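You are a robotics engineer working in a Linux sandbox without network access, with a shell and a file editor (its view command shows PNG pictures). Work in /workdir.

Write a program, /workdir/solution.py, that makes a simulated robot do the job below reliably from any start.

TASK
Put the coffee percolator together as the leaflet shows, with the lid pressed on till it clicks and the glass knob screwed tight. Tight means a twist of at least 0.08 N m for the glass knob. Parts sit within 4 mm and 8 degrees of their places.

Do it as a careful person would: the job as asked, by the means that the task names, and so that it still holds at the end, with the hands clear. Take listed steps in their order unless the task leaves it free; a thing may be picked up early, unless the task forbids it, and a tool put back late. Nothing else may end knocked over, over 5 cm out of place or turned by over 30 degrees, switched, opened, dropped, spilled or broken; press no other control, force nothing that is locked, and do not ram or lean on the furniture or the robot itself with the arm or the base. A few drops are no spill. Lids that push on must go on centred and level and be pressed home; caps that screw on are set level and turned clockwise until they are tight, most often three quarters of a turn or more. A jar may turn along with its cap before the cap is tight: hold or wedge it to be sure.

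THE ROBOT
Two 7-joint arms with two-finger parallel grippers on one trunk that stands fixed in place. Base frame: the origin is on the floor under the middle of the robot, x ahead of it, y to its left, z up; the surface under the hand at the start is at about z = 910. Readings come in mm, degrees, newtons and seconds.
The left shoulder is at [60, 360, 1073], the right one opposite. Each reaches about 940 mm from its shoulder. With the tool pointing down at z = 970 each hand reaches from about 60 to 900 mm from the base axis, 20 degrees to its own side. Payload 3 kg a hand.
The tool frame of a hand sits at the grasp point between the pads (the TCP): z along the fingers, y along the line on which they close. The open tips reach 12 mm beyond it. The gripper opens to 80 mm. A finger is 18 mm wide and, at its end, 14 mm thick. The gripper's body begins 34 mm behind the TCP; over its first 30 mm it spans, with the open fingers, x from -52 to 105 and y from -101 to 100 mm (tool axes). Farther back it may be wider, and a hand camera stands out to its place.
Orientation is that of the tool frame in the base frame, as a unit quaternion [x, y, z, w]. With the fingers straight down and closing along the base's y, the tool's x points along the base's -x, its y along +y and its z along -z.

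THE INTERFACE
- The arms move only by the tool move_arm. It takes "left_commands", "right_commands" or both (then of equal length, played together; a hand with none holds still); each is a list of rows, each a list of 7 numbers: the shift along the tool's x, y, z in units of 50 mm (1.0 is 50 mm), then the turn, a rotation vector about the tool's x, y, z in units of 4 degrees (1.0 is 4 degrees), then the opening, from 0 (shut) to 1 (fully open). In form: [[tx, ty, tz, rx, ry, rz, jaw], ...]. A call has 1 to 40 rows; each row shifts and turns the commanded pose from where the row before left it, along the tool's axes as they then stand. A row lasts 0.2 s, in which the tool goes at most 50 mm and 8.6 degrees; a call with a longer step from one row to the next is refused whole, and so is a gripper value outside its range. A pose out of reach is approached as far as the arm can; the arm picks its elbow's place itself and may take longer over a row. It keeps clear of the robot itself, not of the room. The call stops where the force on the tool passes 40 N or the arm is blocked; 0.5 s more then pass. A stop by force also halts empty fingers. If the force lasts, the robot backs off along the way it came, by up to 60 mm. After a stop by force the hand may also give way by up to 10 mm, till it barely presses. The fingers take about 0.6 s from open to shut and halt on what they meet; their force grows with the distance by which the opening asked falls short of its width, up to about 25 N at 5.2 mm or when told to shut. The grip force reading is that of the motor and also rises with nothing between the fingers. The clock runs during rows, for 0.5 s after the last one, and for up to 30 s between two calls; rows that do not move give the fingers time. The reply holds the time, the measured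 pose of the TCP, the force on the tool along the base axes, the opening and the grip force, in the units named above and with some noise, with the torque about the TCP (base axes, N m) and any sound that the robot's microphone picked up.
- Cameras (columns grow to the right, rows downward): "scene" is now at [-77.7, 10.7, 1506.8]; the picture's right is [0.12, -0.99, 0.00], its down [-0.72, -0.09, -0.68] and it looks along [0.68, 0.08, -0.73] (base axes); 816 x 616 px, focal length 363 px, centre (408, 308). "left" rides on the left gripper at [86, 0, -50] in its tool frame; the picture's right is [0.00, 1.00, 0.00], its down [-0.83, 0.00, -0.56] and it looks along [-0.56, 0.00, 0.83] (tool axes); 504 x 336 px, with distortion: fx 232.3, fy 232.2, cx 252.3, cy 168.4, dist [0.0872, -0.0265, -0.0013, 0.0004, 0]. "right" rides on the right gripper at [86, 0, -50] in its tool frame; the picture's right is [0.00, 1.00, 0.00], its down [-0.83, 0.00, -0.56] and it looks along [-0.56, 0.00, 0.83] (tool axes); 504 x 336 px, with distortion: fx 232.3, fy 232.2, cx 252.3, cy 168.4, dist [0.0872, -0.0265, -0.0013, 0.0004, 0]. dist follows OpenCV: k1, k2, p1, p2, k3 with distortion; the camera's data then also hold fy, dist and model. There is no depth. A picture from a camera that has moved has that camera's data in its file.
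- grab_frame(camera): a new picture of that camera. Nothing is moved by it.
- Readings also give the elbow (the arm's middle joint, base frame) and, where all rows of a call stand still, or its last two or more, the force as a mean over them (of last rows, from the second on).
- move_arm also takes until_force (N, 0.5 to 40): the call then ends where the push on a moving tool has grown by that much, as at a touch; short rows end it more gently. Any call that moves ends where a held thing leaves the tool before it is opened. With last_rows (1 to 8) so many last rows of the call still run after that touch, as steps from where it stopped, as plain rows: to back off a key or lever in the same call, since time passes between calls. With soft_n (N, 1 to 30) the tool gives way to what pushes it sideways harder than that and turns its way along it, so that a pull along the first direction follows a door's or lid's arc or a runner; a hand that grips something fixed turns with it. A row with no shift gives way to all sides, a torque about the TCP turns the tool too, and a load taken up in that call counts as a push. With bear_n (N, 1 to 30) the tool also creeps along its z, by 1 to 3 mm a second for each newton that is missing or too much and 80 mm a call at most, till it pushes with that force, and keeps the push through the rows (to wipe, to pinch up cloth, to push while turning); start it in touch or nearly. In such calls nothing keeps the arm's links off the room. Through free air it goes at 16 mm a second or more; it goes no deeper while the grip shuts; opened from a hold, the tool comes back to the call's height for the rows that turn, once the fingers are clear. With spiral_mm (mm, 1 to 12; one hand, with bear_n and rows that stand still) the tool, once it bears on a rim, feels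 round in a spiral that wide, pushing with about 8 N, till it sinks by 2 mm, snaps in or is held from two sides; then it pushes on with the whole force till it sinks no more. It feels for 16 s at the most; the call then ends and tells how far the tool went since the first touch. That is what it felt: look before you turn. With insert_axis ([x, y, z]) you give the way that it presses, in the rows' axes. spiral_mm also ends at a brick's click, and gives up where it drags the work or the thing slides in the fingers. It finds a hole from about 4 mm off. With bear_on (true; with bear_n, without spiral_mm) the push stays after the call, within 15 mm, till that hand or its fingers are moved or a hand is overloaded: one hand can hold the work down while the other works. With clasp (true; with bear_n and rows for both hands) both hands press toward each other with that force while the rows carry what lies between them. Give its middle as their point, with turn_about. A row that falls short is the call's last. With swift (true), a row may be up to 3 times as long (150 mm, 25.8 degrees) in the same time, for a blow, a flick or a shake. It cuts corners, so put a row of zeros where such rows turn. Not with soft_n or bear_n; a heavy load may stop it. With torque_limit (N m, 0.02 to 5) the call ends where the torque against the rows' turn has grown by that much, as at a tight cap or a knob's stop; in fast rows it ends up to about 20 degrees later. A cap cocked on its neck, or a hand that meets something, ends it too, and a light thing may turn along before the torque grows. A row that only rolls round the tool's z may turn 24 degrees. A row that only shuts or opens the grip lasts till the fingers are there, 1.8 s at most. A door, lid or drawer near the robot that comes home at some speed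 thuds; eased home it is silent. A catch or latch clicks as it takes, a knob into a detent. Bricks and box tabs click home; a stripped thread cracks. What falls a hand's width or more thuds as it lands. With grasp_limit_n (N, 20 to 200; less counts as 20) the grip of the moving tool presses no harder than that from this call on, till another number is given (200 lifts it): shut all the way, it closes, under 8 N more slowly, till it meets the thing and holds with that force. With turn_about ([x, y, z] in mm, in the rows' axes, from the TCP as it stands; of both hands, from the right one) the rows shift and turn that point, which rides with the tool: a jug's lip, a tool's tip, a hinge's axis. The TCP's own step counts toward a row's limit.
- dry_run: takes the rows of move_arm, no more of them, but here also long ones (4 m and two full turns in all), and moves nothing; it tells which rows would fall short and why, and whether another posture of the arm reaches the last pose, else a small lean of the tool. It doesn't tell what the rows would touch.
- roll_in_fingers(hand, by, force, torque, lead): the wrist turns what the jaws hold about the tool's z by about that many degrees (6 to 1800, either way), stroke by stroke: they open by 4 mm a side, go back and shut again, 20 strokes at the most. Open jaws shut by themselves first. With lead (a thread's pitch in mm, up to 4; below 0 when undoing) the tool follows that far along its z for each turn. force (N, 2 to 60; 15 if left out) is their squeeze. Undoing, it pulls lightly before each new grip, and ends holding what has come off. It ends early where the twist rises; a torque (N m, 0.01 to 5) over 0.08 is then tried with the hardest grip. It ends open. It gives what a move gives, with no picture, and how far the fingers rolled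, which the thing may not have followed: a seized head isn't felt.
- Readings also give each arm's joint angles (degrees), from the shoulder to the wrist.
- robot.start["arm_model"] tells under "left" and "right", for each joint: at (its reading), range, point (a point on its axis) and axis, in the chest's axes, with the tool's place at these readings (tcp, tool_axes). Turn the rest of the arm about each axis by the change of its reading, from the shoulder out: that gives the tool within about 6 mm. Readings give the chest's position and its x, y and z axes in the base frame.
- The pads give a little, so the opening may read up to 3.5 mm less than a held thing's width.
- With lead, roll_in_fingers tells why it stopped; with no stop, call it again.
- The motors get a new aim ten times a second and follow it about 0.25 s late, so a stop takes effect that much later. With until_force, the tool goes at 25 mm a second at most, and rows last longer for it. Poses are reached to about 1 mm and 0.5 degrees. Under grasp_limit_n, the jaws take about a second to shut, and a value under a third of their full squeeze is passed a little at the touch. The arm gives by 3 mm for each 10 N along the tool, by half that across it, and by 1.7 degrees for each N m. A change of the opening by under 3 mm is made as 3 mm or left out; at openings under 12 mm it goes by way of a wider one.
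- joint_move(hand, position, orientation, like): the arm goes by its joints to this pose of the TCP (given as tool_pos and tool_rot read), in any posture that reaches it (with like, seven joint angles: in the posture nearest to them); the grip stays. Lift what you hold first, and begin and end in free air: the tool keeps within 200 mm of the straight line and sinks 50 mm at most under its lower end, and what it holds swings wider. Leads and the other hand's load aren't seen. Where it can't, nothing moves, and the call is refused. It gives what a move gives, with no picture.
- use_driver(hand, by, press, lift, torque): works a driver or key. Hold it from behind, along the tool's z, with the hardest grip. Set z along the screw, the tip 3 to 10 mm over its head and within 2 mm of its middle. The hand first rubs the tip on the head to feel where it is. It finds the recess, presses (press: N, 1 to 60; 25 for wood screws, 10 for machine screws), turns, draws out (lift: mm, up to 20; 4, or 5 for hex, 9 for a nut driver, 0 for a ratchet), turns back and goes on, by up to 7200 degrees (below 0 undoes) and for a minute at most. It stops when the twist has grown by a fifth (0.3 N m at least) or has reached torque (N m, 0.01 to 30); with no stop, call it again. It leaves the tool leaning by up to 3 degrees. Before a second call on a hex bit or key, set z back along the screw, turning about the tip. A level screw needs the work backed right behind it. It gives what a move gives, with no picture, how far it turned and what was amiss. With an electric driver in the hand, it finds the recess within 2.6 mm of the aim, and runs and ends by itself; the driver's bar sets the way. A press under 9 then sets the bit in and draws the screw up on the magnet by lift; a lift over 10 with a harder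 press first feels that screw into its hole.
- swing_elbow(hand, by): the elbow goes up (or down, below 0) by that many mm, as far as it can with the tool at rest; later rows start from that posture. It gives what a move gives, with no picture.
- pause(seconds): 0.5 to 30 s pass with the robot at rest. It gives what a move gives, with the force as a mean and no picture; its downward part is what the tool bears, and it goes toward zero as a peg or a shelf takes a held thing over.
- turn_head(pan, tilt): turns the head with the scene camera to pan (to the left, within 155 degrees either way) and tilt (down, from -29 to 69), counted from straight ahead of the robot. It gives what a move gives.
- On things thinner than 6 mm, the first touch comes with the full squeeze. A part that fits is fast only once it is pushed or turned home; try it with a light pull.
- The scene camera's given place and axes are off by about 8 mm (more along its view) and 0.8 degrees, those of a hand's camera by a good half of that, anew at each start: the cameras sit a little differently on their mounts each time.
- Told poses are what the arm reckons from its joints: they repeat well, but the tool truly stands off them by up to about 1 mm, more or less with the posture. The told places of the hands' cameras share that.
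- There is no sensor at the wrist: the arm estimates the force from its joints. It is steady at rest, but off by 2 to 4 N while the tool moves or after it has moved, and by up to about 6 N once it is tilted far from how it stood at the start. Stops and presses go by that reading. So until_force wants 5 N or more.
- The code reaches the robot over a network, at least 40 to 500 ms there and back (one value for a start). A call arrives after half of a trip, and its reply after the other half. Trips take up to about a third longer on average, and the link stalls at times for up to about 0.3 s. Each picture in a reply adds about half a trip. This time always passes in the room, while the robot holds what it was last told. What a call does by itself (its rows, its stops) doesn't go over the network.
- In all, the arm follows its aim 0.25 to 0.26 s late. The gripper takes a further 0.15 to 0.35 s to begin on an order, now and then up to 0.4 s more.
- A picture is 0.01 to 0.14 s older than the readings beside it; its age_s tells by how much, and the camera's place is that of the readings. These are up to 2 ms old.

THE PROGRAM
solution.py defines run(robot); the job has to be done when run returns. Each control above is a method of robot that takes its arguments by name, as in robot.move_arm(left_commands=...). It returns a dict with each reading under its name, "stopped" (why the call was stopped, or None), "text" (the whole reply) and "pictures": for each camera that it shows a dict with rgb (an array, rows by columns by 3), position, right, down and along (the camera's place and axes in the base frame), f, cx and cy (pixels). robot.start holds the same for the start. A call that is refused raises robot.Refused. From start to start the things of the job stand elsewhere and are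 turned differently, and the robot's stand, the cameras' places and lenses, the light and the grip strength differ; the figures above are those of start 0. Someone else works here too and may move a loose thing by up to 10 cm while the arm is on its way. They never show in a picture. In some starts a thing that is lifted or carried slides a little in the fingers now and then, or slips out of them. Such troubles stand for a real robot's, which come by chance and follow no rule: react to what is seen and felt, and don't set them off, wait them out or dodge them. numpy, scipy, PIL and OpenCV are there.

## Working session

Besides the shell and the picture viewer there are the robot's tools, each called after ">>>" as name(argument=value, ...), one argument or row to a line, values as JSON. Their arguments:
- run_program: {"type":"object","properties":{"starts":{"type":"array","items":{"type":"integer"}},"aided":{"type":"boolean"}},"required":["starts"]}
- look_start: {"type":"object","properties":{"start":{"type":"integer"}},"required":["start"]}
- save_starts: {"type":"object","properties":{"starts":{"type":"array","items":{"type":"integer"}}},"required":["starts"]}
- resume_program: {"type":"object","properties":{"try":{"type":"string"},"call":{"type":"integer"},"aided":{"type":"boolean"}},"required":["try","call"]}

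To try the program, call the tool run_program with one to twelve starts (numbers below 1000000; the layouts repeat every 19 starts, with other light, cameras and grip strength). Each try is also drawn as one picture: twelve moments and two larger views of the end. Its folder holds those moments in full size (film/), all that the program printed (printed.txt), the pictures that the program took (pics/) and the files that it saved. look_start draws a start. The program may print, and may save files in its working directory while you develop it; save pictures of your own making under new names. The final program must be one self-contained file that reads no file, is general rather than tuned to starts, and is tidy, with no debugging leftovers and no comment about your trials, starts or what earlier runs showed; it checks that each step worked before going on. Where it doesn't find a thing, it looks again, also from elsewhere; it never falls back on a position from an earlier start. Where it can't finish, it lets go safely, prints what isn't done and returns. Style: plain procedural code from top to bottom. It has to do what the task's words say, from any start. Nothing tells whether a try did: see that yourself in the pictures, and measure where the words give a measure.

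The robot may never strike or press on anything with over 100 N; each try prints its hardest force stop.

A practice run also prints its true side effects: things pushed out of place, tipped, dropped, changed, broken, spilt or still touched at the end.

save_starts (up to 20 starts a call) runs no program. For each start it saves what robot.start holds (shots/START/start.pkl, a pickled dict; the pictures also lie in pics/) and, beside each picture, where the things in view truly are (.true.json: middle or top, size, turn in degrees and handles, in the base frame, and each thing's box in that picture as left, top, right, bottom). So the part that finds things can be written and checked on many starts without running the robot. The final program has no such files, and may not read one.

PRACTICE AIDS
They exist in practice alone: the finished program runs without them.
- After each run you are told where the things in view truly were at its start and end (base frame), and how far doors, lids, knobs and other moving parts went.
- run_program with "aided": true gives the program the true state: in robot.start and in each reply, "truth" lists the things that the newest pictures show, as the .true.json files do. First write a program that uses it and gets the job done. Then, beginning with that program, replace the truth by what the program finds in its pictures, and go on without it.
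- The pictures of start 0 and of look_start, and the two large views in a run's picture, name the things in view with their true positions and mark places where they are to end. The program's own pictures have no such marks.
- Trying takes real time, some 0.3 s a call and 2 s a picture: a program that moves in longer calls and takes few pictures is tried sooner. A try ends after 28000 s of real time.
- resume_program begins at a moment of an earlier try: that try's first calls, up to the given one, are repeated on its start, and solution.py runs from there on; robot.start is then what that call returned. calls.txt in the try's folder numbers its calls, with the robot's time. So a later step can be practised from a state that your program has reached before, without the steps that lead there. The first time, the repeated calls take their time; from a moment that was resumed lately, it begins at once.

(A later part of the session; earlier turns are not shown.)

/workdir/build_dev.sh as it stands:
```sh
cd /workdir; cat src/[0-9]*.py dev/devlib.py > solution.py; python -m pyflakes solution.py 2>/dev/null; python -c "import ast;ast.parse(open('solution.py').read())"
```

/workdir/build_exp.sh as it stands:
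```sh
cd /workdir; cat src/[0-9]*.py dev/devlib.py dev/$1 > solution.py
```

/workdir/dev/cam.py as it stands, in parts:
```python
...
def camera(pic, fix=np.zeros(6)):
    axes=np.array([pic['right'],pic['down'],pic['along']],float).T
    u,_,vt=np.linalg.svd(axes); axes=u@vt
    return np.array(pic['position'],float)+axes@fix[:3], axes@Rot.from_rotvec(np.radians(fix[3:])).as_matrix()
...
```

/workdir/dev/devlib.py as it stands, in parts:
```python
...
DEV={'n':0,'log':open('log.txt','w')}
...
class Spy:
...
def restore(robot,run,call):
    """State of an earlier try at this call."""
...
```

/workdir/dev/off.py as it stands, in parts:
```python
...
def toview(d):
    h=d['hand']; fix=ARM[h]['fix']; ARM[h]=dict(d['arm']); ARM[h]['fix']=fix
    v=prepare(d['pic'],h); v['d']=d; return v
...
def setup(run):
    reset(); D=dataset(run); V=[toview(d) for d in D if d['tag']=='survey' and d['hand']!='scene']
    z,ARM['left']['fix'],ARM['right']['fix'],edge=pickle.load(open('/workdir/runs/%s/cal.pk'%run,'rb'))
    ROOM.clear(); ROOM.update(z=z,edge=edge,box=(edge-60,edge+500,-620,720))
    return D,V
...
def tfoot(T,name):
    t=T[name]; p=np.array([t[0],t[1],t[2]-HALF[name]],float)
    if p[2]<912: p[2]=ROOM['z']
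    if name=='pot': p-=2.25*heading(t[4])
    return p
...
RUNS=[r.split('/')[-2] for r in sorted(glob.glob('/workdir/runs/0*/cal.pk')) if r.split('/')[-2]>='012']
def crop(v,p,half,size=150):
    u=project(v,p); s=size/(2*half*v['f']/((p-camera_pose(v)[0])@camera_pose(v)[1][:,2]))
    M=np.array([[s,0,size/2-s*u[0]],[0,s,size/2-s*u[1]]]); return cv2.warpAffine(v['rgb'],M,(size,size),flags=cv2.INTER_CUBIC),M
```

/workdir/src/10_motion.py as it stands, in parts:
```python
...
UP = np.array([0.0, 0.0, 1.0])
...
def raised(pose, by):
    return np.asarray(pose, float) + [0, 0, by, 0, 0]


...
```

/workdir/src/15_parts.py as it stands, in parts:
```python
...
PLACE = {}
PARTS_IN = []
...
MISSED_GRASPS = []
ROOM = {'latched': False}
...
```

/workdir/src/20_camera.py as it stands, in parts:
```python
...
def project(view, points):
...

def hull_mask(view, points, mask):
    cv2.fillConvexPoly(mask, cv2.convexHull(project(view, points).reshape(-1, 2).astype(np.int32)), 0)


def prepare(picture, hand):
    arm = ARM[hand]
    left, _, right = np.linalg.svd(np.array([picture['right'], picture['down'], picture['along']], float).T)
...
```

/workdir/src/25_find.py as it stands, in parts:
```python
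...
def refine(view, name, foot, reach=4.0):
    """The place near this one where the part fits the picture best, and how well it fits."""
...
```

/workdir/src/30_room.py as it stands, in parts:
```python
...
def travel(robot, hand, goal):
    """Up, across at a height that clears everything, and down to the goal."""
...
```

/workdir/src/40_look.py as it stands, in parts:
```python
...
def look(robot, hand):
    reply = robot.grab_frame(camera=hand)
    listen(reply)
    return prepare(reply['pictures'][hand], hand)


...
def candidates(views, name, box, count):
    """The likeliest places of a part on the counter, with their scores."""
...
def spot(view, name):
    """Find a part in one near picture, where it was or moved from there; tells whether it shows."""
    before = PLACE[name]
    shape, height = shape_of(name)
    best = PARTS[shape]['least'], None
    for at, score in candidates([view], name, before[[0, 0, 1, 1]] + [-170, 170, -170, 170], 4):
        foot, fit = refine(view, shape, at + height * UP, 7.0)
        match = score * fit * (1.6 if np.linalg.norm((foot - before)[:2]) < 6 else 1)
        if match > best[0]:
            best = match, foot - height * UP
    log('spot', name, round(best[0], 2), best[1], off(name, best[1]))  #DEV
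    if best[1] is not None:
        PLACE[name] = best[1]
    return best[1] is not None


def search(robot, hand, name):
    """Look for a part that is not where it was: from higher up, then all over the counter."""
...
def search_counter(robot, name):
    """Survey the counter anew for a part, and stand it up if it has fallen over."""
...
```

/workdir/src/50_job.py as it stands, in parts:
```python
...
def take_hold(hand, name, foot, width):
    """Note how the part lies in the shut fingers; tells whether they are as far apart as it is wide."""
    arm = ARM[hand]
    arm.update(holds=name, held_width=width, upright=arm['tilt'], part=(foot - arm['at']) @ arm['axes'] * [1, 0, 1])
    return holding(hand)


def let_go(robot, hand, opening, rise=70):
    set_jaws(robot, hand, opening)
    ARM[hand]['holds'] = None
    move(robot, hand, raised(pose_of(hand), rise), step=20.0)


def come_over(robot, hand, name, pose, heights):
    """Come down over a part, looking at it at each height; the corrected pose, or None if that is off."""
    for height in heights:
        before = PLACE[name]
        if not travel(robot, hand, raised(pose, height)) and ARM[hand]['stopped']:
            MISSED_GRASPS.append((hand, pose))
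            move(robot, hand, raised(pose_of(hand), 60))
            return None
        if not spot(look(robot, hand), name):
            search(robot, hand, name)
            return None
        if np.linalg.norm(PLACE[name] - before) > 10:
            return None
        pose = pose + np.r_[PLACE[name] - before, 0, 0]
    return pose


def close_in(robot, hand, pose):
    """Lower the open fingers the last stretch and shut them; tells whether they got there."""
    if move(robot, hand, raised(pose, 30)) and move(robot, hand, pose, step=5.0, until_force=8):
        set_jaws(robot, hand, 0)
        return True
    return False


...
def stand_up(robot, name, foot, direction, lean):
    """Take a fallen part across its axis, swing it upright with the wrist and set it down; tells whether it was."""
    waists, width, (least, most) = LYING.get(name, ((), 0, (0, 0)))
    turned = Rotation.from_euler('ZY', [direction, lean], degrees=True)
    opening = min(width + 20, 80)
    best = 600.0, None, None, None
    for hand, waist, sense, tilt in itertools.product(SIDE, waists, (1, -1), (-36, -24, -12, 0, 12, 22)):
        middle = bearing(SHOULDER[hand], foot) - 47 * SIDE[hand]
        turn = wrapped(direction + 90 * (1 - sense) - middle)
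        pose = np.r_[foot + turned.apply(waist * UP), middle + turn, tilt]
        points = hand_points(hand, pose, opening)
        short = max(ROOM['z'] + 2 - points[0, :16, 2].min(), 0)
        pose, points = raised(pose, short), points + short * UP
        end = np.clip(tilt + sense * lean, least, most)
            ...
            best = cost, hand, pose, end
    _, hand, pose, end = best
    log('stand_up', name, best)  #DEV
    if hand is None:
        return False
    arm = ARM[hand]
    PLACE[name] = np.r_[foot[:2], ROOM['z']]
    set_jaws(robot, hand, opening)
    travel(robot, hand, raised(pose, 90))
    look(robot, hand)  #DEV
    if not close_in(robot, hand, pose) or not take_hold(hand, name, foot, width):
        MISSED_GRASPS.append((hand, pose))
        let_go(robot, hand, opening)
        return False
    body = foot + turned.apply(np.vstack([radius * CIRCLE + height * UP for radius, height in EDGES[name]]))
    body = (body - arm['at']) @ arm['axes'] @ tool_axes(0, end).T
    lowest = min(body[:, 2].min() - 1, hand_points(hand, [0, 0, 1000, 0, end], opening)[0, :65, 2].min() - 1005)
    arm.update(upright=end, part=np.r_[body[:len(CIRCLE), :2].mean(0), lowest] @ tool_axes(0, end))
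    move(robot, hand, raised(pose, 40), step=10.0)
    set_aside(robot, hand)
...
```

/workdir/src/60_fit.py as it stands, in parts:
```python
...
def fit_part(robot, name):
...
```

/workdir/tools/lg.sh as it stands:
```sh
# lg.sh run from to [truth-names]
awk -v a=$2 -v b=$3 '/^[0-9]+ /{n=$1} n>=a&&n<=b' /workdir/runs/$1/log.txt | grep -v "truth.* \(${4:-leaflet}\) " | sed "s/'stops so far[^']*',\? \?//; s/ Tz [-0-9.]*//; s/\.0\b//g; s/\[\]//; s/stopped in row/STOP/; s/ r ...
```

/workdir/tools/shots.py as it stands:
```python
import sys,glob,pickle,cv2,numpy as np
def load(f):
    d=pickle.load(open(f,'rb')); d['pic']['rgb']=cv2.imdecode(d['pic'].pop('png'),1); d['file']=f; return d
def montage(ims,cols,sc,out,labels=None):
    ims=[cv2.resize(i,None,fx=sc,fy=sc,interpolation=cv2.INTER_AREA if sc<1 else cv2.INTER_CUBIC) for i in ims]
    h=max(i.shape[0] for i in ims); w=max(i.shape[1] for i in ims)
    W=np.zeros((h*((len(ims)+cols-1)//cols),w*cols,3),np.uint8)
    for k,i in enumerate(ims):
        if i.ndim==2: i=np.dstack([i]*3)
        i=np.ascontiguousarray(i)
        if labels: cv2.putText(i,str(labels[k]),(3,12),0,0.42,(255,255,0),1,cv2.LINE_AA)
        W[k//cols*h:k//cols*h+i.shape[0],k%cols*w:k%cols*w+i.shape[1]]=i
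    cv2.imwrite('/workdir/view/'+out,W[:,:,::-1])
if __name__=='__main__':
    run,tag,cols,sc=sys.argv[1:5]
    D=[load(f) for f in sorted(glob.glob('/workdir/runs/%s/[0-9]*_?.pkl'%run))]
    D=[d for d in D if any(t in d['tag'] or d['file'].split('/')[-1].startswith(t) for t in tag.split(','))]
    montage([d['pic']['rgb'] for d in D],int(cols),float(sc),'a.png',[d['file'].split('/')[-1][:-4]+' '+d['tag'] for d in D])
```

View /workdir/runs/031_start110/film.png

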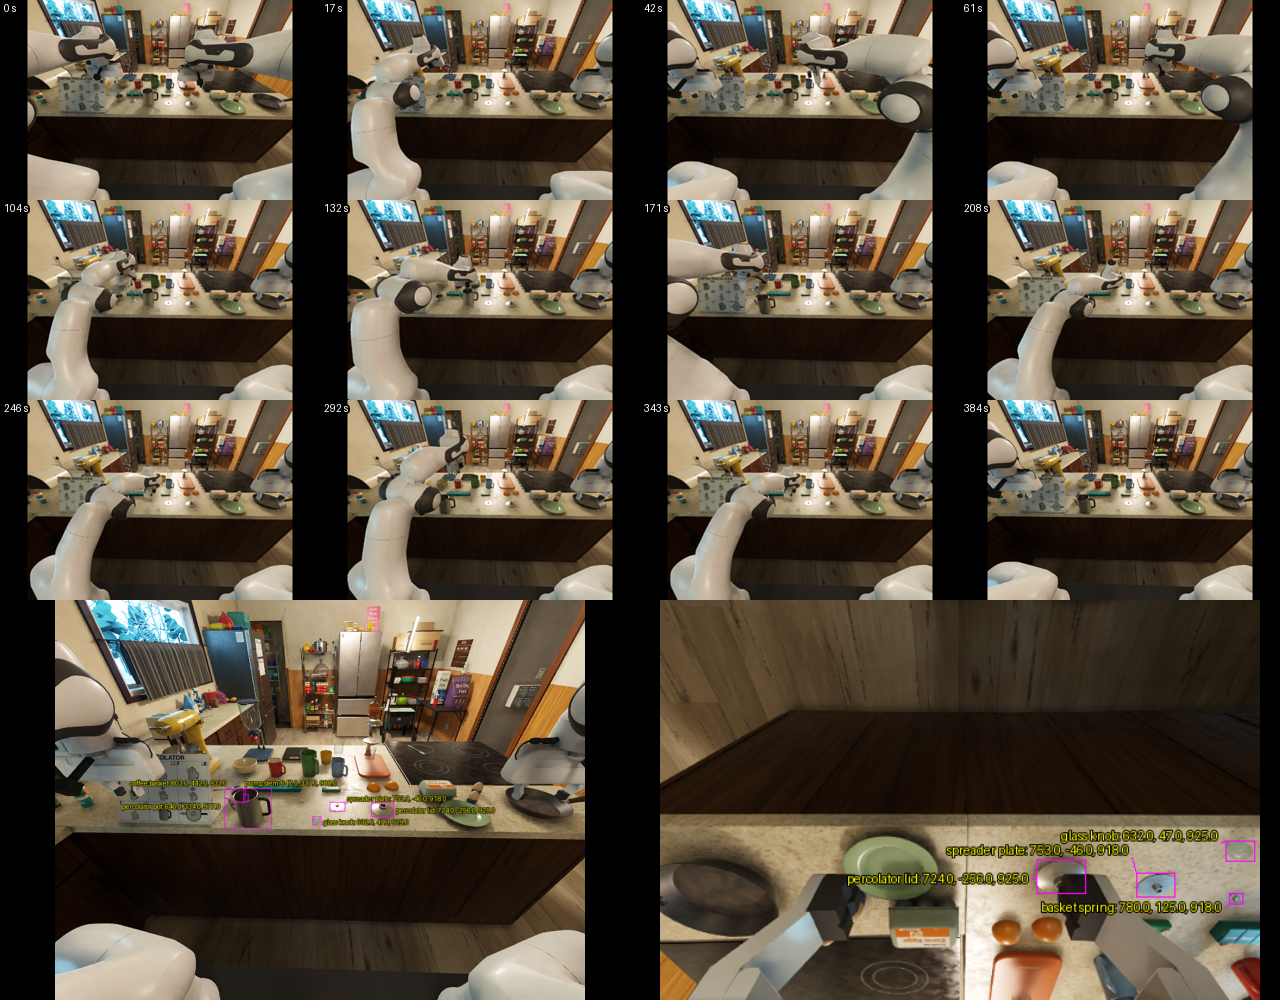

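```bash
cd /workdir && sh build_dev.sh && ls runs/031_start110 runs/031_start110/pics | head -30; cat runs/031_start110/calls.txt | tail -100 | tr '\n' ';'
```

```text
runs/031_start110:
calls.txt
film
film.png
pics
printed.txt
solution.py

runs/031_start110/pics:
000_left.json
000_left.png
000_right.json
000_right.png
000_scene.json
000_scene.png
007_left.json
007_left.png
009_left.json
009_left.png
012_left.json
012_left.png
014_left.json
014_left.png
016_left.json
016_left.png
019_left.json
019_left.png
021_left.json
021_left.png
027_right.json
87 227.1 s move_arm;88 229.8 s move_arm;89 232.7 s move_arm;90 232.9 s grab_frame;91 235.0 s move_arm;92 235.2 s grab_frame;93 238.4 s move_arm;94 238.5 s grab_frame;95 241.1 s move_arm;96 243.6 s move_arm;97 243.8 s grab_frame;98 245.9 s move_arm;99 246.1 s grab_frame;100 249.3 s move_arm;101 249.4 s grab_frame;102 252.0 s move_arm;103 254.4 s move_arm;104 254.6 s grab_frame;105 256.8 s move_arm;106 256.9 s grab_frame;107 260.1 s move_arm;108 260.3 s grab_frame;109 262.8 s move_arm;110 265.3 s move_arm;111 265.5 s grab_frame;112 267.6 s move_arm;113 267.8 s grab_frame;114 270.9 s move_arm;115 271.1 s grab_frame;116 273.5 s move_arm;117 275.9 s move_arm;118 276.1 s grab_frame;119 278.2 s move_arm;120 278.4 s grab_frame;121 281.6 s move_arm;122 281.7 s grab_frame;123 284.2 s move_arm;124 286.7 s move_arm;125 286.8 s grab_frame;126 289.0 s move_arm;127 289.2 s grab_frame;128 292.3 s move_arm;129 292.5 s grab_frame;130 294.9 s move_arm;131 297.4 s move_arm;132 297.6 s grab_frame;133 299.8 s move_arm;134 299.9 s grab_frame;135 303.1 s move_arm;136 303.3 s grab_frame;137 305.9 s move_arm;138 308.4 s move_arm;139 308.6 s grab_frame;140 310.7 s move_arm;141 310.9 s grab_frame;142 314.1 s move_arm;143 314.2 s grab_frame;144 316.8 s move_arm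;145 319.3 s move_arm;146 319.4 s grab_frame;147 321.6 s move_arm;148 321.8 s grab_frame;149 325.0 s move_arm;150 325.1 s grab_frame;151 327.6 s move_arm;152 330.1 s move_arm;153 330.2 s grab_frame;154 332.4 s move_arm;155 332.6 s grab_frame;156 335.8 s move_arm;157 335.9 s grab_frame;158 338.4 s move_arm;159 340.9 s move_arm;160 341.1 s grab_frame;161 343.2 s move_arm;162 343.4 s grab_frame;163 346.5 s move_arm;164 346.7 s grab_frame;165 349.3 s move_arm;166 351.8 s move_arm;167 352.0 s grab_frame;168 354.1 s move_arm;169 354.3 s grab_frame;170 357.4 s move_arm;171 357.6 s grab_frame;172 360.1 s move_arm;173 362.6 s move_arm;174 362.8 s grab_frame;175 364.9 s move_arm;176 365.1 s grab_frame;177 368.3 s move_arm;178 368.4 s grab_frame;179 370.9 s move_arm;180 373.4 s move_arm;181 373.5 s grab_frame;182 375.7 s move_arm;183 375.9 s grab_frame;184 379.0 s move_arm;185 379.2 s grab_frame;186 384.0 s move_arm;
```

>>> run_program(
  starts=[110],
  aided=true,
)

```text
start 110: the program ran to its end; ended at 390 s after 188 calls; force stops 0; side effects: none; picture: runs/032_start110/film.png
truly, at the start (base frame, mm): percolator pot middle [757.0, 144.0, 977.0], turned -92.0 degrees; pump stem middle [785.0, 308.0, 976.0], turned 115.0 degrees; coffee basket middle [803.0, 442.0, 933.0], turned -172.0 degrees; spreader plate middle [753.0, -46.0, 918.0], turned 150.0 degrees; percolator lid middle [724.0, -256.0, 925.0], turned 174.0 degrees; glass knob middle [632.0, 47.0, 925.0], turned 12.0 degrees
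truly, at the end (base frame, mm): percolator pot middle [660.0, 317.0, 977.0], turned -94.0 degrees; pump stem middle [661.0, 320.0, 980.0], turned -110.0 degrees; basket spring middle [781.0, 126.0, 918.0], turned -42.0 degrees; coffee basket middle [803.0, 442.0, 933.0], turned -172.0 degrees; spreader plate middle [753.0, -46.0, 918.0], turned 150.0 degrees; percolator lid middle [724.0, -256.0, 925.0], turned 174.0 degrees; glass knob middle [632.0, 47.0, 925.0], turned 12.0 degrees
truly, parts that move: saturday lid of the morning pill organizer turns from 0 (shut) to 110 (open) degrees: -0 at the start, -0 to -0 on the way, -0 at the end; friday lid of the morning pill organizer turns from 0 (shut) to 110 (open) degrees: -0 at the start, -0 to -0 on the way, -0 at the end; thursday lid of the morning pill organizer turns from 0 (shut) to 110 (open) degrees: -0 at the start, -0 to -0 on the way, -0 at the end; wednesday lid of the morning pill organizer turns from 0 (shut) to 110 (open) degrees: -0 at the start, -0 to -0 on the way, -0 at the end; tuesday lid of the morning pill organizer turns from 0 (shut) to 110 (open) degrees: -0 at the start, -0 to -0 on the way, -0 at the end; thermometer button slides from 0 (shut) to 4 (open) mm: -0 at the start, -0 to -0 on the way, -0 at the end; sunday lid of the morning pill organizer turns from 0 (shut) to 110 (open) degrees: -0 at the start, -0 to -0 on the way, -0 at the end; monday lid of the morning pill organizer turns from 0 (shut) to 110 (open) degrees: -0 at the start, -0 to -0 on the way, -0 at the end
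Not done: the spring would not go into its place - in the pot so far: stem
```

```bash
cd /workdir && grep -n "^found\|^grasp\|^spot\|^room\|truth.* spring\|^cal" runs/032_start110/log.txt | cut -c1-260 | head -40; W=150 sh tools/lg.sh 032_start110 86 97
```

```text
14:   truth 007_l spring [899.0, 77.0, 918.0, 0, -118.0] [910.0, 926.0]
43:cal 584.0 911.1847518479518 [ 4.2 -0.3 -2.4  0.2 -0.2 -0.1] [ -0.1   2.5 -12.1  -0.2   0.2  -0.1]
44:found 268 {'pot': ([756.0, 146.0], 0.84), 'lid': ([725.0, -256.0], 0.75), 'basket': ([803.0, 444.0], 0.88), 'plate': ([752.0, -46.0], 0.84), 'stem': ([785.0, 308.0], 0.68), 'knob': ([632.0, 49.0], 0.95), 'spring': ([899.0, 79.0], 0.64)}
45:room 298 178 None
46:grasp stem 14 left [ 785.   308.5 1032.8   55.9  -12. ] True
50:spot stem 0.41 [785.2 307.6 911.2] err 0.2 -0.4
53:spot stem 0.51 [785.1 308.9 911.2] err 0.1 0.9
62:spot pot 0.77 [757.  147.2 911.2] err -0.1 1.0
76:spot pot 0.68 [756.5 146.8 911.2] err -0.6 0.5
78:room 519 196 [661.  320.  911.2]
83:spot pot 0.66 [756.5 146.  911.2] err -0.6 -0.2
86:spot pot 0.61 [756.6 145.9 911.2] err -0.5 -0.4
96:spot pot 0.72 [659.9 319.2 911.2] err -0.3 -0.0
106:room 170 50 None
107:grasp spring 85 left [ 899.    79.   928.2 -183.5  -36. ] False
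111:spot spring 0.58 [899.8  77.8 911.2] err 0.8 0.8
114:spot spring 0.41 [898.2  77.4 911.2] err -0.8 0.4
124:room 93 -27 None
125:grasp spring 7 left [ 780.   125.   925.2 -108.1    0. ] True
129:   truth 092_l spring [781.0, 126.0, 918.0, 0, -42.0] [910.0, 926.0]
130:spot spring 0.4 [781.5 126.5 911.2] err 0.5 0.5
133:spot spring 0.15 None 
136:spot spring 0.42 [781.5 127.8 911.2] err 0.5 1.8
137:room 93 -27 None
138:grasp spring 7 left [ 781.5  127.8  925.2 -107.8    0. ] True
142:spot spring 0.45 [781.8 127.2 911.2] err 0.8 1.2
145:spot spring 0.15 None 
148:spot spring 0.41 [781.5 127.5 911.2] err 0.5 1.5
149:room 93 -27 None
150:grasp spring 7 left [ 781.5  127.5  925.2 -107.9    0. ] True
154:spot spring 0.44 [781.9 127.1 911.2] err 0.9 1.1
157:spot spring 0.15 None 
160:spot spring 0.47 [782.  127.9 911.2] err 1.0 1.9
161:room 93 -27 None
162:grasp spring 7 left [ 782.   127.9  925.2 -107.8    0. ] True
166:spot spring 0.44 [781.6 127.5 911.2] err 0.6 1.5
169:spot spring 0.15 None 
172:spot spring 0.53 [781.5 127.6 911.2] err 0.5 1.6
173:room 93 -27 None
174:grasp spring 7 left [ 781.5  127.6  925.2 -107.9    0. ] True
86 l [780.8, 125.4, 954.2] y-108 t-35.9 F [4, 0.2, 1] w 13 t 225.4  
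87 l [781.1, 125.9, 928.6] y-108 t-36 F [1.4, 1.4, 5.7] w 13 t 228.3 {'until_force': 6} 
88 l [781.1, 126, 926.8] y-108 t-36 F [2.7, 1.1, 2.2] w 38 t 229.9  
89 l [780.6, 125.4, 996.9] y-108 t-35.9 F [3.8, -0.3, 0.3] w 38 t 231.6  
room 93 -27 None
grasp spring 7 left [ 780.   125.   925.2 -108.1    0. ] True
90 l [780.7, 125.4, 996.6] y-108 t-36 F [3.8, -0.4, 0.3] w 30 t 234.4  
91 l [780.6, 124.9, 1074.9] y-108 t-0.1 F [-1.2, 0, -0.7] w 30 t 237.3  
92 shot 092_l come_over spring 
   truth 092_l spring [781, 126, 918, 0, -42] [910, 926]
spot spring 0.4 [781.5 126.5 911.2] err 0.5 0.5
93 l [782, 126.8, 979.6] y-108 t-0.2 F [-0.8, 0.6, 0.2] w 30 t 239.6  
94 shot 094_l come_over spring 
spot spring 0.15 None 
95 l [738.2, 211, 1219.9] y-108 t-0 F [-1.1, 1.1, -0.8] w 30 t 243  
96 shot 096_l search spring 
spot spring 0.42 [781.5 127.8 911.2] err 0.5 1.8
room 93 -27 None
grasp spring 7 left [ 781.5  127.8  925.2 -107.8    0. ] True
97 l [738.3, 210.9, 1219.8] y-108 t-0 F [-1.2, 1.1, -0.8] w 30 t 246  
```

```bash
cd /workdir && cat > dev/t31.py <<'EOF'
exec(open('/workdir/dev/off.py').read())
run=sys.argv[1]; name=sys.argv[2]
D,V=setup(run); tiles=[]
for n in sys.argv[3:]:
    d=load(glob.glob('/workdir/runs/%s/%03d_?.pkl'%(run,int(n)))[0]); PLACE.clear(); PLACE.update(d['PLACE']); PARTS_IN[:]=d['IN']; ROOM['handle']=d['TRUE']['pot'][4]
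    v=toview(d); t=tfoot(d['TRUE'],name); before=PLACE[name]
    for at,score in candidates([v],name,before[[0,0,1,1]]+[-170,170,-170,170],4):
        foot,fit=refine(v,name,at,7.0); print(n,at-t,'%.2f'%score,foot-t,'%.2f'%fit)
    print('true fit',refine(v,name,t,2.0))
    im=v['rgb'].copy(); im[v['clear']<1]//=2
    tiles.append(np.hstack([im,crop(v,t+8*UP,30,336)[0]]))
cv2.imwrite('/workdir/dev/out.png',np.vstack(tiles)[...,::-1])
EOF
python dev/t31.py 032_start110 spring 92 94
```

```text
92 [-1.5 -1.5  0. ] 0.93 [0.5 0.5 0. ] 0.27
92 [ 25.5 -52.5   0. ] 0.31 [ 24.62 -59.12   0.  ] 0.10
92 [121.5 -51.    0. ] 0.26 [119.25 -46.12   0.  ] 0.05
92 [-66.  -34.5   0. ] 0.20 [-63.38 -30.     0.  ] 0.12
true fit (array([781.5 , 126.5 , 911.18]), np.float64(0.2666502106023192))
94 [-169.5 -169.5    0. ] 0.00 [-177. -177.    0.] 0.00
94 [-169.5 -151.5    0. ] 0.00 [-177. -159.    0.] 0.00
94 [-169.5 -133.5    0. ] 0.00 [-177. -141.    0.] 0.00
94 [-169.5 -115.5    0. ] 0.00 [-177. -123.    0.] 0.00
true fit (array([781.12, 127.5 , 911.18]), np.float64(0.27738980586602024))
```

View /workdir/dev/out.png

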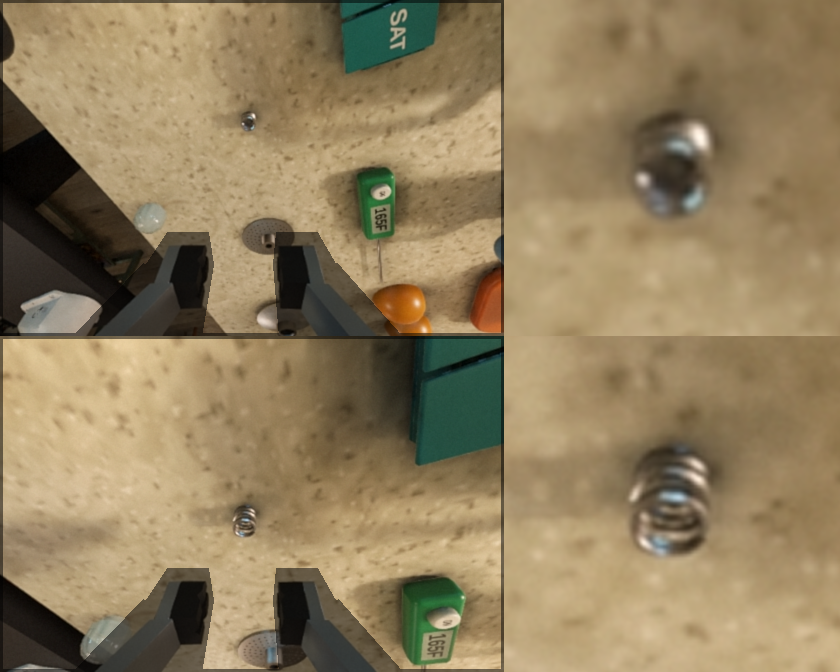

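```bash
cd /workdir && python - <<'EOF'
import re
p='src/20_camera.py'; s=open(p).read()
old="""def hull_mask(view, points, mask):
    cv2.fillConvexPoly(mask, cv2.convexHull(project(view, points).reshape(-1, 2).astype(np.int32)), 0)
"""
new="""def hull_mask(view, points, mask):
    \"\"\"Blank what a body with these points covers, as far as it lies in front of the camera.\"\"\"
    points = points[(points - view['position']) @ view['axes'][:, 2] > 15]
    if len(points):
        cv2.fillConvexPoly(mask, cv2.convexHull(project(view, points[None])[0].astype(np.int32)), 0)
"""
assert old in s; open(p,'w').write(s.replace(old,new))
EOF
python dev/t31.py 032_start110 spring 92 94
```

```text
92 [-1.5 -1.5  0. ] 0.93 [0.5 0.5 0. ] 0.27
92 [ 25.5 -52.5   0. ] 0.31 [ 24.62 -59.12   0.  ] 0.10
92 [121.5 -51.    0. ] 0.26 [119.25 -46.12   0.  ] 0.05
92 [-66.  -34.5   0. ] 0.20 [-63.38 -30.     0.  ] 0.12
true fit (array([781.5 , 126.5 , 911.18]), np.float64(0.2666502106023192))
94 [0.  7.5 0. ] 0.85 [0.12 1.5  0.  ] 0.28
94 [-88.5  19.5   0. ] 0.15 [-81.5  23.    0. ] 0.05
94 [ 52.5 -37.5   0. ] 0.11 [ 47.38 -44.88   0.  ] 0.04
94 [114.  -46.5   0. ] 0.11 [112.88 -39.25   0.  ] 0.04
true fit (array([781.12, 127.5 , 911.18]), np.float64(0.27738980586602024))
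```

```bash
cd /workdir && python - <<'EOF'
p='src/50_job.py'; s=open(p).read()
old="""        if not spot(look(robot, hand), name):
            search(robot, hand, name)
            return None
        if np"""
new="""        if not spot(look(robot, hand), name):
            MISSED_GRASPS.append((hand, pose))
            search(robot, hand, name)
            return None
        if np"""
assert old in s; open(p,'w').write(s.replace(old,new))
EOF
cat > dev/t32.py <<'EOF'
exec(open('/workdir/dev/off.py').read())
import collections
R=collections.defaultdict(list)
for run in [r for r in RUNS if r>='013' and not r.startswith('030')]:
    try: D,V=setup(run)
    except Exception as e: print(run,e); continue
    for d in D:
        w=d['tag'].split()
        if w[0] not in('come_over','search') or len(w)<2 or w[1] not in d['TRUE'] or 'PLACE' not in d or w[1] not in d['PLACE']: continue
        name=w[1]
        if name not in sys.argv[1].split(','): continue
        PLACE.clear(); PLACE.update(d['PLACE']); PARTS_IN[:]=d['IN']; ROOM['handle']=d['TRUE']['pot'][4]
        if d['TRUE'][name][3]>10: continue
        v=toview(d); t=tfoot(d['TRUE'],name); before=PLACE[name]
        at,score=candidates([v],name,before[[0,0,1,1]]+[-170,170,-170,170],1)[0]
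        f7,fit7=refine(v,name,at,7.0); f10,fit10=refine(v,name,at,10.0)
        R[name].append((run,round(d['arm']['at'][2]-910),np.linalg.norm((at-t)[:2]),score,np.linalg.norm((f7-t)[:2]),fit7,np.linalg.norm((f10-t)[:2]),fit10))
for n in R:
    print(n)
    for r in R[n]: print('  %s %d cand %.1f %.2f  r7 %.1f %.2f  r10 %.1f %.2f'%r)
EOF
python dev/t32.py spring | cut -c1-90
```

```text
spring
  020_start100 163 cand 4.0 1.00  r7 0.6 0.36  r10 0.6 0.36
  020_start100 68 cand 2.7 0.84  r7 0.6 0.31  r10 0.6 0.31
  027_start104 164 cand 2.5 1.00  r7 0.9 0.32  r10 0.9 0.32
  027_start104 69 cand 3.6 0.82  r7 0.8 0.30  r10 0.8 0.30
  027_start105 162 cand 1.0 0.85  r7 0.8 0.27  r10 0.8 0.27
  027_start105 68 cand 4.4 0.65  r7 0.3 0.26  r10 0.3 0.26
  027_start106 162 cand 3.2 1.00  r7 0.6 0.30  r10 0.6 0.30
  027_start106 68 cand 1.9 0.84  r7 0.2 0.28  r10 0.2 0.28
  027_start107 164 cand 1.5 0.96  r7 2.4 0.23  r10 2.4 0.23
  027_start107 69 cand 7.4 0.73  r7 2.3 0.24  r10 2.3 0.24
  032_start110 168 cand 3.5 1.00  r7 1.1 0.36  r10 1.1 0.36
  032_start110 74 cand 1.3 0.88  r7 0.8 0.29  r10 0.8 0.29
  032_start110 165 cand 2.1 0.93  r7 0.7 0.27  r10 0.7 0.27
  032_start110 70 cand 7.5 0.85  r7 1.5 0.28  r10 1.5 0.28
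  032_start110 310 cand 1.5 0.90  r7 1.8 0.29  r10 1.8 0.29
  032_start110 165 cand 2.3 0.94  r7 1.5 0.30  r10 1.5 0.30
  032_start110 70 cand 7.0 0.85  r7 1.4 0.26  r10 1.4 0.26
  032_start110 311 cand 1.5 0.92  r7 1.6 0.28  r10 1.6 0.28
  032_start110 165 cand 1.6 0.88  r7 1.4 0.31  r10 1.4 0.31
  032_start110 70 cand 6.9 0.80  r7 0.2 0.25  r10 0.2 0.25
  032_start110 310 cand 2.6 0.91  r7 2.1 0.32  r10 2.1 0.32
  032_start110 165 cand 1.9 0.91  r7 1.6 0.30  r10 1.6 0.30
  032_start110 71 cand 8.7 0.85  r7 1.4 0.30  r10 1.4 0.30
  032_start110 311 cand 3.5 0.94  r7 1.7 0.35  r10 1.7 0.35
  032_start110 165 cand 2.4 0.94  r7 1.2 0.24  r10 1.2 0.24
  032_start110 70 cand 6.7 0.79  r7 1.3 0.25  r10 1.3 0.25
  032_start110 310 cand 3.0 0.98  r7 2.0 0.35  r10 2.0 0.35
  032_start110 165 cand 3.4 0.91  r7 1.2 0.30  r10 1.2 0.30
  032_start110 70 cand 8.1 0.86  r7 0.9 0.30  r10 0.9 0.30
  032_start110 310 cand 2.9 0.93  r7 1.7 0.32  r10 1.7 0.32
  032_start110 165 cand 2.7 0.93  r7 1.5 0.32  r10 1.5 0.32
  032_start110 70 cand 8.4 0.89  r7 0.9 0.28  r10 0.9 0.28
  032_start110 311 cand 4.0 0.94  r7 1.7 0.36  r10 1.7 0.36
  032_start110 165 cand 1.2 0.89  r7 1.1 0.30  r10 1.1 0.30
  032_start110 70 cand 8.0 0.83  r7 1.5 0.25  r10 1.5 0.25
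  032_start110 310 cand 3.0 0.90  r7 1.3 0.32  r10 1.3 0.32
  032_start110 165 cand 1.6 0.92  r7 1.4 0.28  r10 1.4 0.28
  032_start110 70 cand 6.6 0.81  r7 1.0 0.26  r10 1.0 0.26
  032_start110 311 cand 2.4 0.94  r7 1.4 0.31  r10 1.4 0.31
  032_start110 165 cand 2.8 0.92  r7 0.9 0.33  r10 0.9 0.33
  032_start110 70 cand 6.5 0.80  r7 1.0 0.26  r10 1.0 0.26
  032_start110 310 cand 3.2 0.95  r7 1.7 0.31  r10 1.7 0.31
  032_start110 164 cand 2.4 0.93  r7 1.5 0.30  r10 1.5 0.30
  032_start110 70 cand 7.0 0.81  r7 1.1 0.27  r10 1.1 0.27
  032_start110 310 cand 2.3 1.00  r7 2.0 0.26  r10 2.0 0.26
  032_start110 165 cand 2.0 0.94  r7 1.3 0.31  r10 1.3 0.31
  032_start110 71 cand 8.4 0.85  r7 1.3 0.29  r10 1.3 0.29
  032_start110 310 cand 1.8 0.87  r7 1.5 0.29  r10 1.5 0.29
  032_start110 165 cand 2.7 0.91  r7 1.1 0.32  r10 1.1 0.32
  032_start110 70 cand 8.0 0.89  r7 0.9 0.27  r10 0.9 0.27
  032_start110 310 cand 2.5 0.95  r7 1.4 0.30  r10 1.4 0.30
  032_start110 165 cand 2.7 0.96  r7 1.5 0.32  r10 1.5 0.32
  032_start110 71 cand 7.0 0.84  r7 0.8 0.28  r10 0.8 0.28
  032_start110 310 cand 2.6 1.00  r7 2.1 0.32  r10 2.1 0.32
```

```bash
cd /workdir && sed -i 's/refine(view, shape, at + height \* UP, 7.0)/refine(view, shape, at + height * UP, 10.0)/' src/40_look.py && W=170 sh tools/lg.sh 027_start108 41 48 | head -20; W=170 sh tools/lg.sh 027_start109 41 48 | head -20; ls runs/029_start103/*.pkl | head -3; sed -n 76,82p runs/029_start103/calls.txt
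```

```text
41 l [661.2, 385.7, 1030.8] y-73 t-0.1 F [1.1, -0.7, -0.2] w 30.1 t 113.6 {'until_force': 8} 
42 l [661, 385.8, 1031] y-73 t-0.1 F [1.7, -0.6, 0.1] w 7.8 t 115.3  
43 l [660.8, 385.8, 1055.6] y-73 t-0.1 F [-0.1, -0.1, -0.5] w 7.8 t 116.8  
44 l [647.4, 346.4, 1231.1] y-93 t-0.1 F [0.7, 0.1, -0.5] w 0 t 119.1  ['heard: thud', 'STOP 9 (left hand): the held thing left the tool; the commanded pose is now the me
45 shot 045_l put_in stem 
   truth 045_l stem [761, 396, 951, 79, -42] [903, 998]
spot pot 0.39 [637.  222.4 910.8] err 0.2 1.1
LOST stem
46 shot 046_l fit_part stem 
   truth 046_l stem [762, 396, 950, 80, -41] [904, 995]
47 l [647.5, 346.7, 1230.9] y-93 t-0.1 F [0.9, 0, -1] w 60.4 t 121.9  
48 l [646.8, 346.3, 1300.8] y-93 t-0.1 F [1, 0.6, -2.3] w 60.4 t 123.6  
41 l [675.9, 338.1, 1030.9] y-47 t-0 F [0.6, -0.5, -0.7] w 29.7 t 115.3 {'until_force': 8} 
42 l [676, 338.1, 1030.9] y-47 t-0 F [0.5, -0.5, -0.6] w 7.9 t 117.1  
43 l [676, 338.1, 1055.7] y-47 t-0 F [-0.3, -0.5, -0.7] w 7.9 t 118.6  
44 l [669.3, 307.7, 1100.7] y-35 t-0.1 F [0.2, 0.2, -0.1] w 0 t 120.4  ['STOP 4 (left hand): the held thing left the tool; the commanded pose is now the measured one']
45 l [669.3, 307.6, 1100.8] y-35 t-0.1 F [-0.1, 0.6, -0.2] w 30 t 122.4  
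46 l [669.3, 307.5, 1170.6] y-35 t-0.1 F [0.8, -0.6, -0.4] w 30 t 124.1  
room 328 208 None
grasp stem 52 left [ 676.2  337.8 1031.   -47.1    0. ] False
47 l [669.3, 307.3, 1170.5] y-35 t-0.1 F [0.8, -0.7, -0.3] w 30 t 126  
48 l [676.4, 337.7, 1181] y-47 t-0.1 F [0.5, -0.4, -0.5] w 30 t 127.8  
runs/029_start103/004_l.pkl
runs/029_start103/006_l.pkl
runs/029_start103/008_l.pkl
76 192.9 s move_arm
77 194.5 s move_arm
78 223.8 s move_arm
79 225.6 s move_arm
80 229.4 s move_arm
81 229.5 s grab_frame
82 232.3 s move_arm
```

```bash
cd /workdir && cat > dev/x6.py <<'EOF'
def run(robot):
    robot=Spy(robot); y=robot.start['left_tool_pos'][1]
    restore(robot,*{219:('026_start103',79),346:('027_start108',45),308:('027_start109',44)}[[k for k in (219,346,308) if abs(y-k)<2][0]])
    try:
        let_go(robot,'left',60); search_counter(robot,'stem'); fit_part(robot,'stem')
    except Unfinished as e: print('Not done',e)
EOF
python - <<'EOF'
p='/workdir/src/50_job.py'; s=open(p).read()
old="""    travel(robot, hand, raised(pose, 90))
    look(robot, hand)  #DEV
    if not close_in(robot, hand, pose) or not take_hold(hand, name, foot, width):
"""
new="""    there = travel(robot, hand, raised(pose, 90))
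    look(robot, hand)  #DEV
    if not (there and close_in(robot, hand, pose) and take_hold(hand, name, foot, width)):
"""
assert old in s; s=s.replace(old,new).replace("best = 600.0, None, None, None","best = 380.0, None, None, None")
open(p,'w').write(s)
EOF
sh build_exp.sh x6.py
```

```text
(no output)
```

>>> resume_program(
  try="026_start103",
  call=79,
  aided=true,
)

```text
start 103: the program ran to its end; ended at 527 s after 131 calls; force stops 0; side effects: none; picture: runs/033_start103/film.png
truly, at the start (base frame, mm): percolator pot middle [754.0, 47.0, 977.0], turned 6.0 degrees; pump stem middle [658.0, 221.0, 976.0], turned 76.0 degrees; basket spring middle [732.0, 154.0, 918.0], turned -173.0 degrees; coffee basket middle [778.0, 229.0, 933.0], turned -81.0 degrees; spreader plate middle [779.0, -101.0, 918.0], turned 15.0 degrees; percolator lid middle [767.0, -266.0, 925.0], turned 62.0 degrees; glass knob middle [658.0, -243.0, 925.0], turned 78.0 degrees
truly, at the end (base frame, mm): percolator pot middle [662.0, 22.0, 977.0], turned 6.0 degrees; pump stem middle [761.0, 174.0, 926.0], turned 64.0 degrees; basket spring middle [732.0, 154.0, 918.0], turned -173.0 degrees; coffee basket middle [778.0, 229.0, 933.0], turned -81.0 degrees; spreader plate middle [779.0, -101.0, 918.0], turned 15.0 degrees; percolator lid middle [767.0, -266.0, 925.0], turned 62.0 degrees; glass knob middle [658.0, -243.0, 925.0], turned 78.0 degrees
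truly, parts that move: wednesday lid of the morning pill organizer turns from 0 (shut) to 110 (open) degrees: -0 at the start, -0 to -0 on the way, -0 at the end; tuesday lid of the morning pill organizer turns from 0 (shut) to 110 (open) degrees: -0 at the start, -0 to -0 on the way, -0 at the end; thursday lid of the morning pill organizer turns from 0 (shut) to 110 (open) degrees: -0 at the start, -0 to -0 on the way, -0 at the end; monday lid of the morning pill organizer turns from 0 (shut) to 110 (open) degrees: -0 at the start, -0 to -0 on the way, -0 at the end; friday lid of the morning pill organizer turns from 0 (shut) to 110 (open) degrees: -0 at the start, -0 to -0 on the way, -0 at the end; sunday lid of the morning pill organizer turns from 0 (shut) to 110 (open) degrees: -0 at the start, -0 to -0 on the way, -0 at the end; saturday lid of the morning pill organizer turns from 0 (shut) to 110 (open) degrees: -0 at the start, -0 to -0 on the way, -0 at the end; thermometer button slides from 0 (shut) to 4 (open) mm: -0 at the start, -0 to -0 on the way, -0 at the end
Not done the stem was not found standing on the counter and could not be stood up
```

```bash
cd /workdir && grep "^found\|^fallen\|^stand_up\|^aside" runs/033_start103/log.txt | cut -c1-330; python dev/t30.py 026_start103,029_start103,stem 027_start108,028_start108,stem
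```

```text
found 6 {'pot': ([752.0, 46.0], 0.88), 'lid': ([767.0, -266.0], 0.81), 'basket': ([779.0, 229.0], 0.74), 'plate': ([779.0, -101.0], 0.77), 'stem': ([658.0, 220.0], 0.74), 'knob': ([659.0, -244.0], 0.83), 'spring': ([732.0, 151.0], 0.9)}
found 6 {'pot': ([659.0, 20.0], 0.9), 'lid': ([767.0, -264.0], 0.82), 'basket': ([779.0, 229.0], 0.74), 'plate': ([779.0, -101.0], 0.81), 'stem': ([890.0, -149.0], 0.24), 'knob': ([659.0, -244.0], 0.85), 'spring': ([732.0, 151.0], 0.66)}
fallen stem [52.3 32.5 29.8 52.3 52.3 52.3 52.3 52.3] [744.  183.4 912.8 -23.6  98.9]
stand_up stem (380.0, None, None, None)
found 6 {'pot': ([659.0, 20.0], 0.9), 'lid': ([767.0, -266.0], 0.81), 'basket': ([779.0, 229.0], 0.74), 'plate': ([779.0, -101.0], 0.8), 'stem': ([890.0, -150.0], 0.26), 'knob': ([659.0, -245.0], 0.92), 'spring': ([732.0, 151.0], 0.68)}
fallen stem [52.3 31.3 29.6 52.3 52.4 52.4 52.3 48.5] [743.7 183.5 912.6 -23.5  98.6]
stand_up stem (380.0, None, None, None)
found 8 {'pot': ([659.0, 20.0], 0.9), 'lid': ([767.0, -266.0], 0.81), 'basket': ([779.0, 229.0], 0.76), 'plate': ([779.0, -101.0], 0.82), 'stem': ([796.0, 348.0], 0.25), 'knob': ([659.0, -244.0], 0.78), 'spring': ([732.0, 152.0], 0.73)}
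found 6 {'pot': ([659.0, 20.0], 0.91), 'lid': ([767.0, -264.0], 0.8), 'basket': ([779.0, 229.0], 0.74), 'plate': ([779.0, -101.0], 0.79), 'stem': ([888.0, -149.0], 0.28), 'knob': ([659.0, -244.0], 1.0), 'spring': ([731.0, 154.0], 0.64)}
fallen stem [51.32 31.24 51.32 28.89 51.32 51.32 51.32 51.32] [744.06 183.43 912.66 -23.6   98.8 ]
029_start103 standing 0.26 4.7s centre [763.76 174.82 930.69] lean 99 true [761.0, 174.0, 926.0, 101, 64.0]
fallen stem [42.2  42.21 42.21 42.2  42.2  42.2  34.97 42.21] [741.06 387.85 910.93  13.89  79.94]
028_start108 standing 0.34 5.0s centre [761.85 392.99 949.5 ] lean 80 true [762.0, 396.0, 950.0, 80, -41.0]
```

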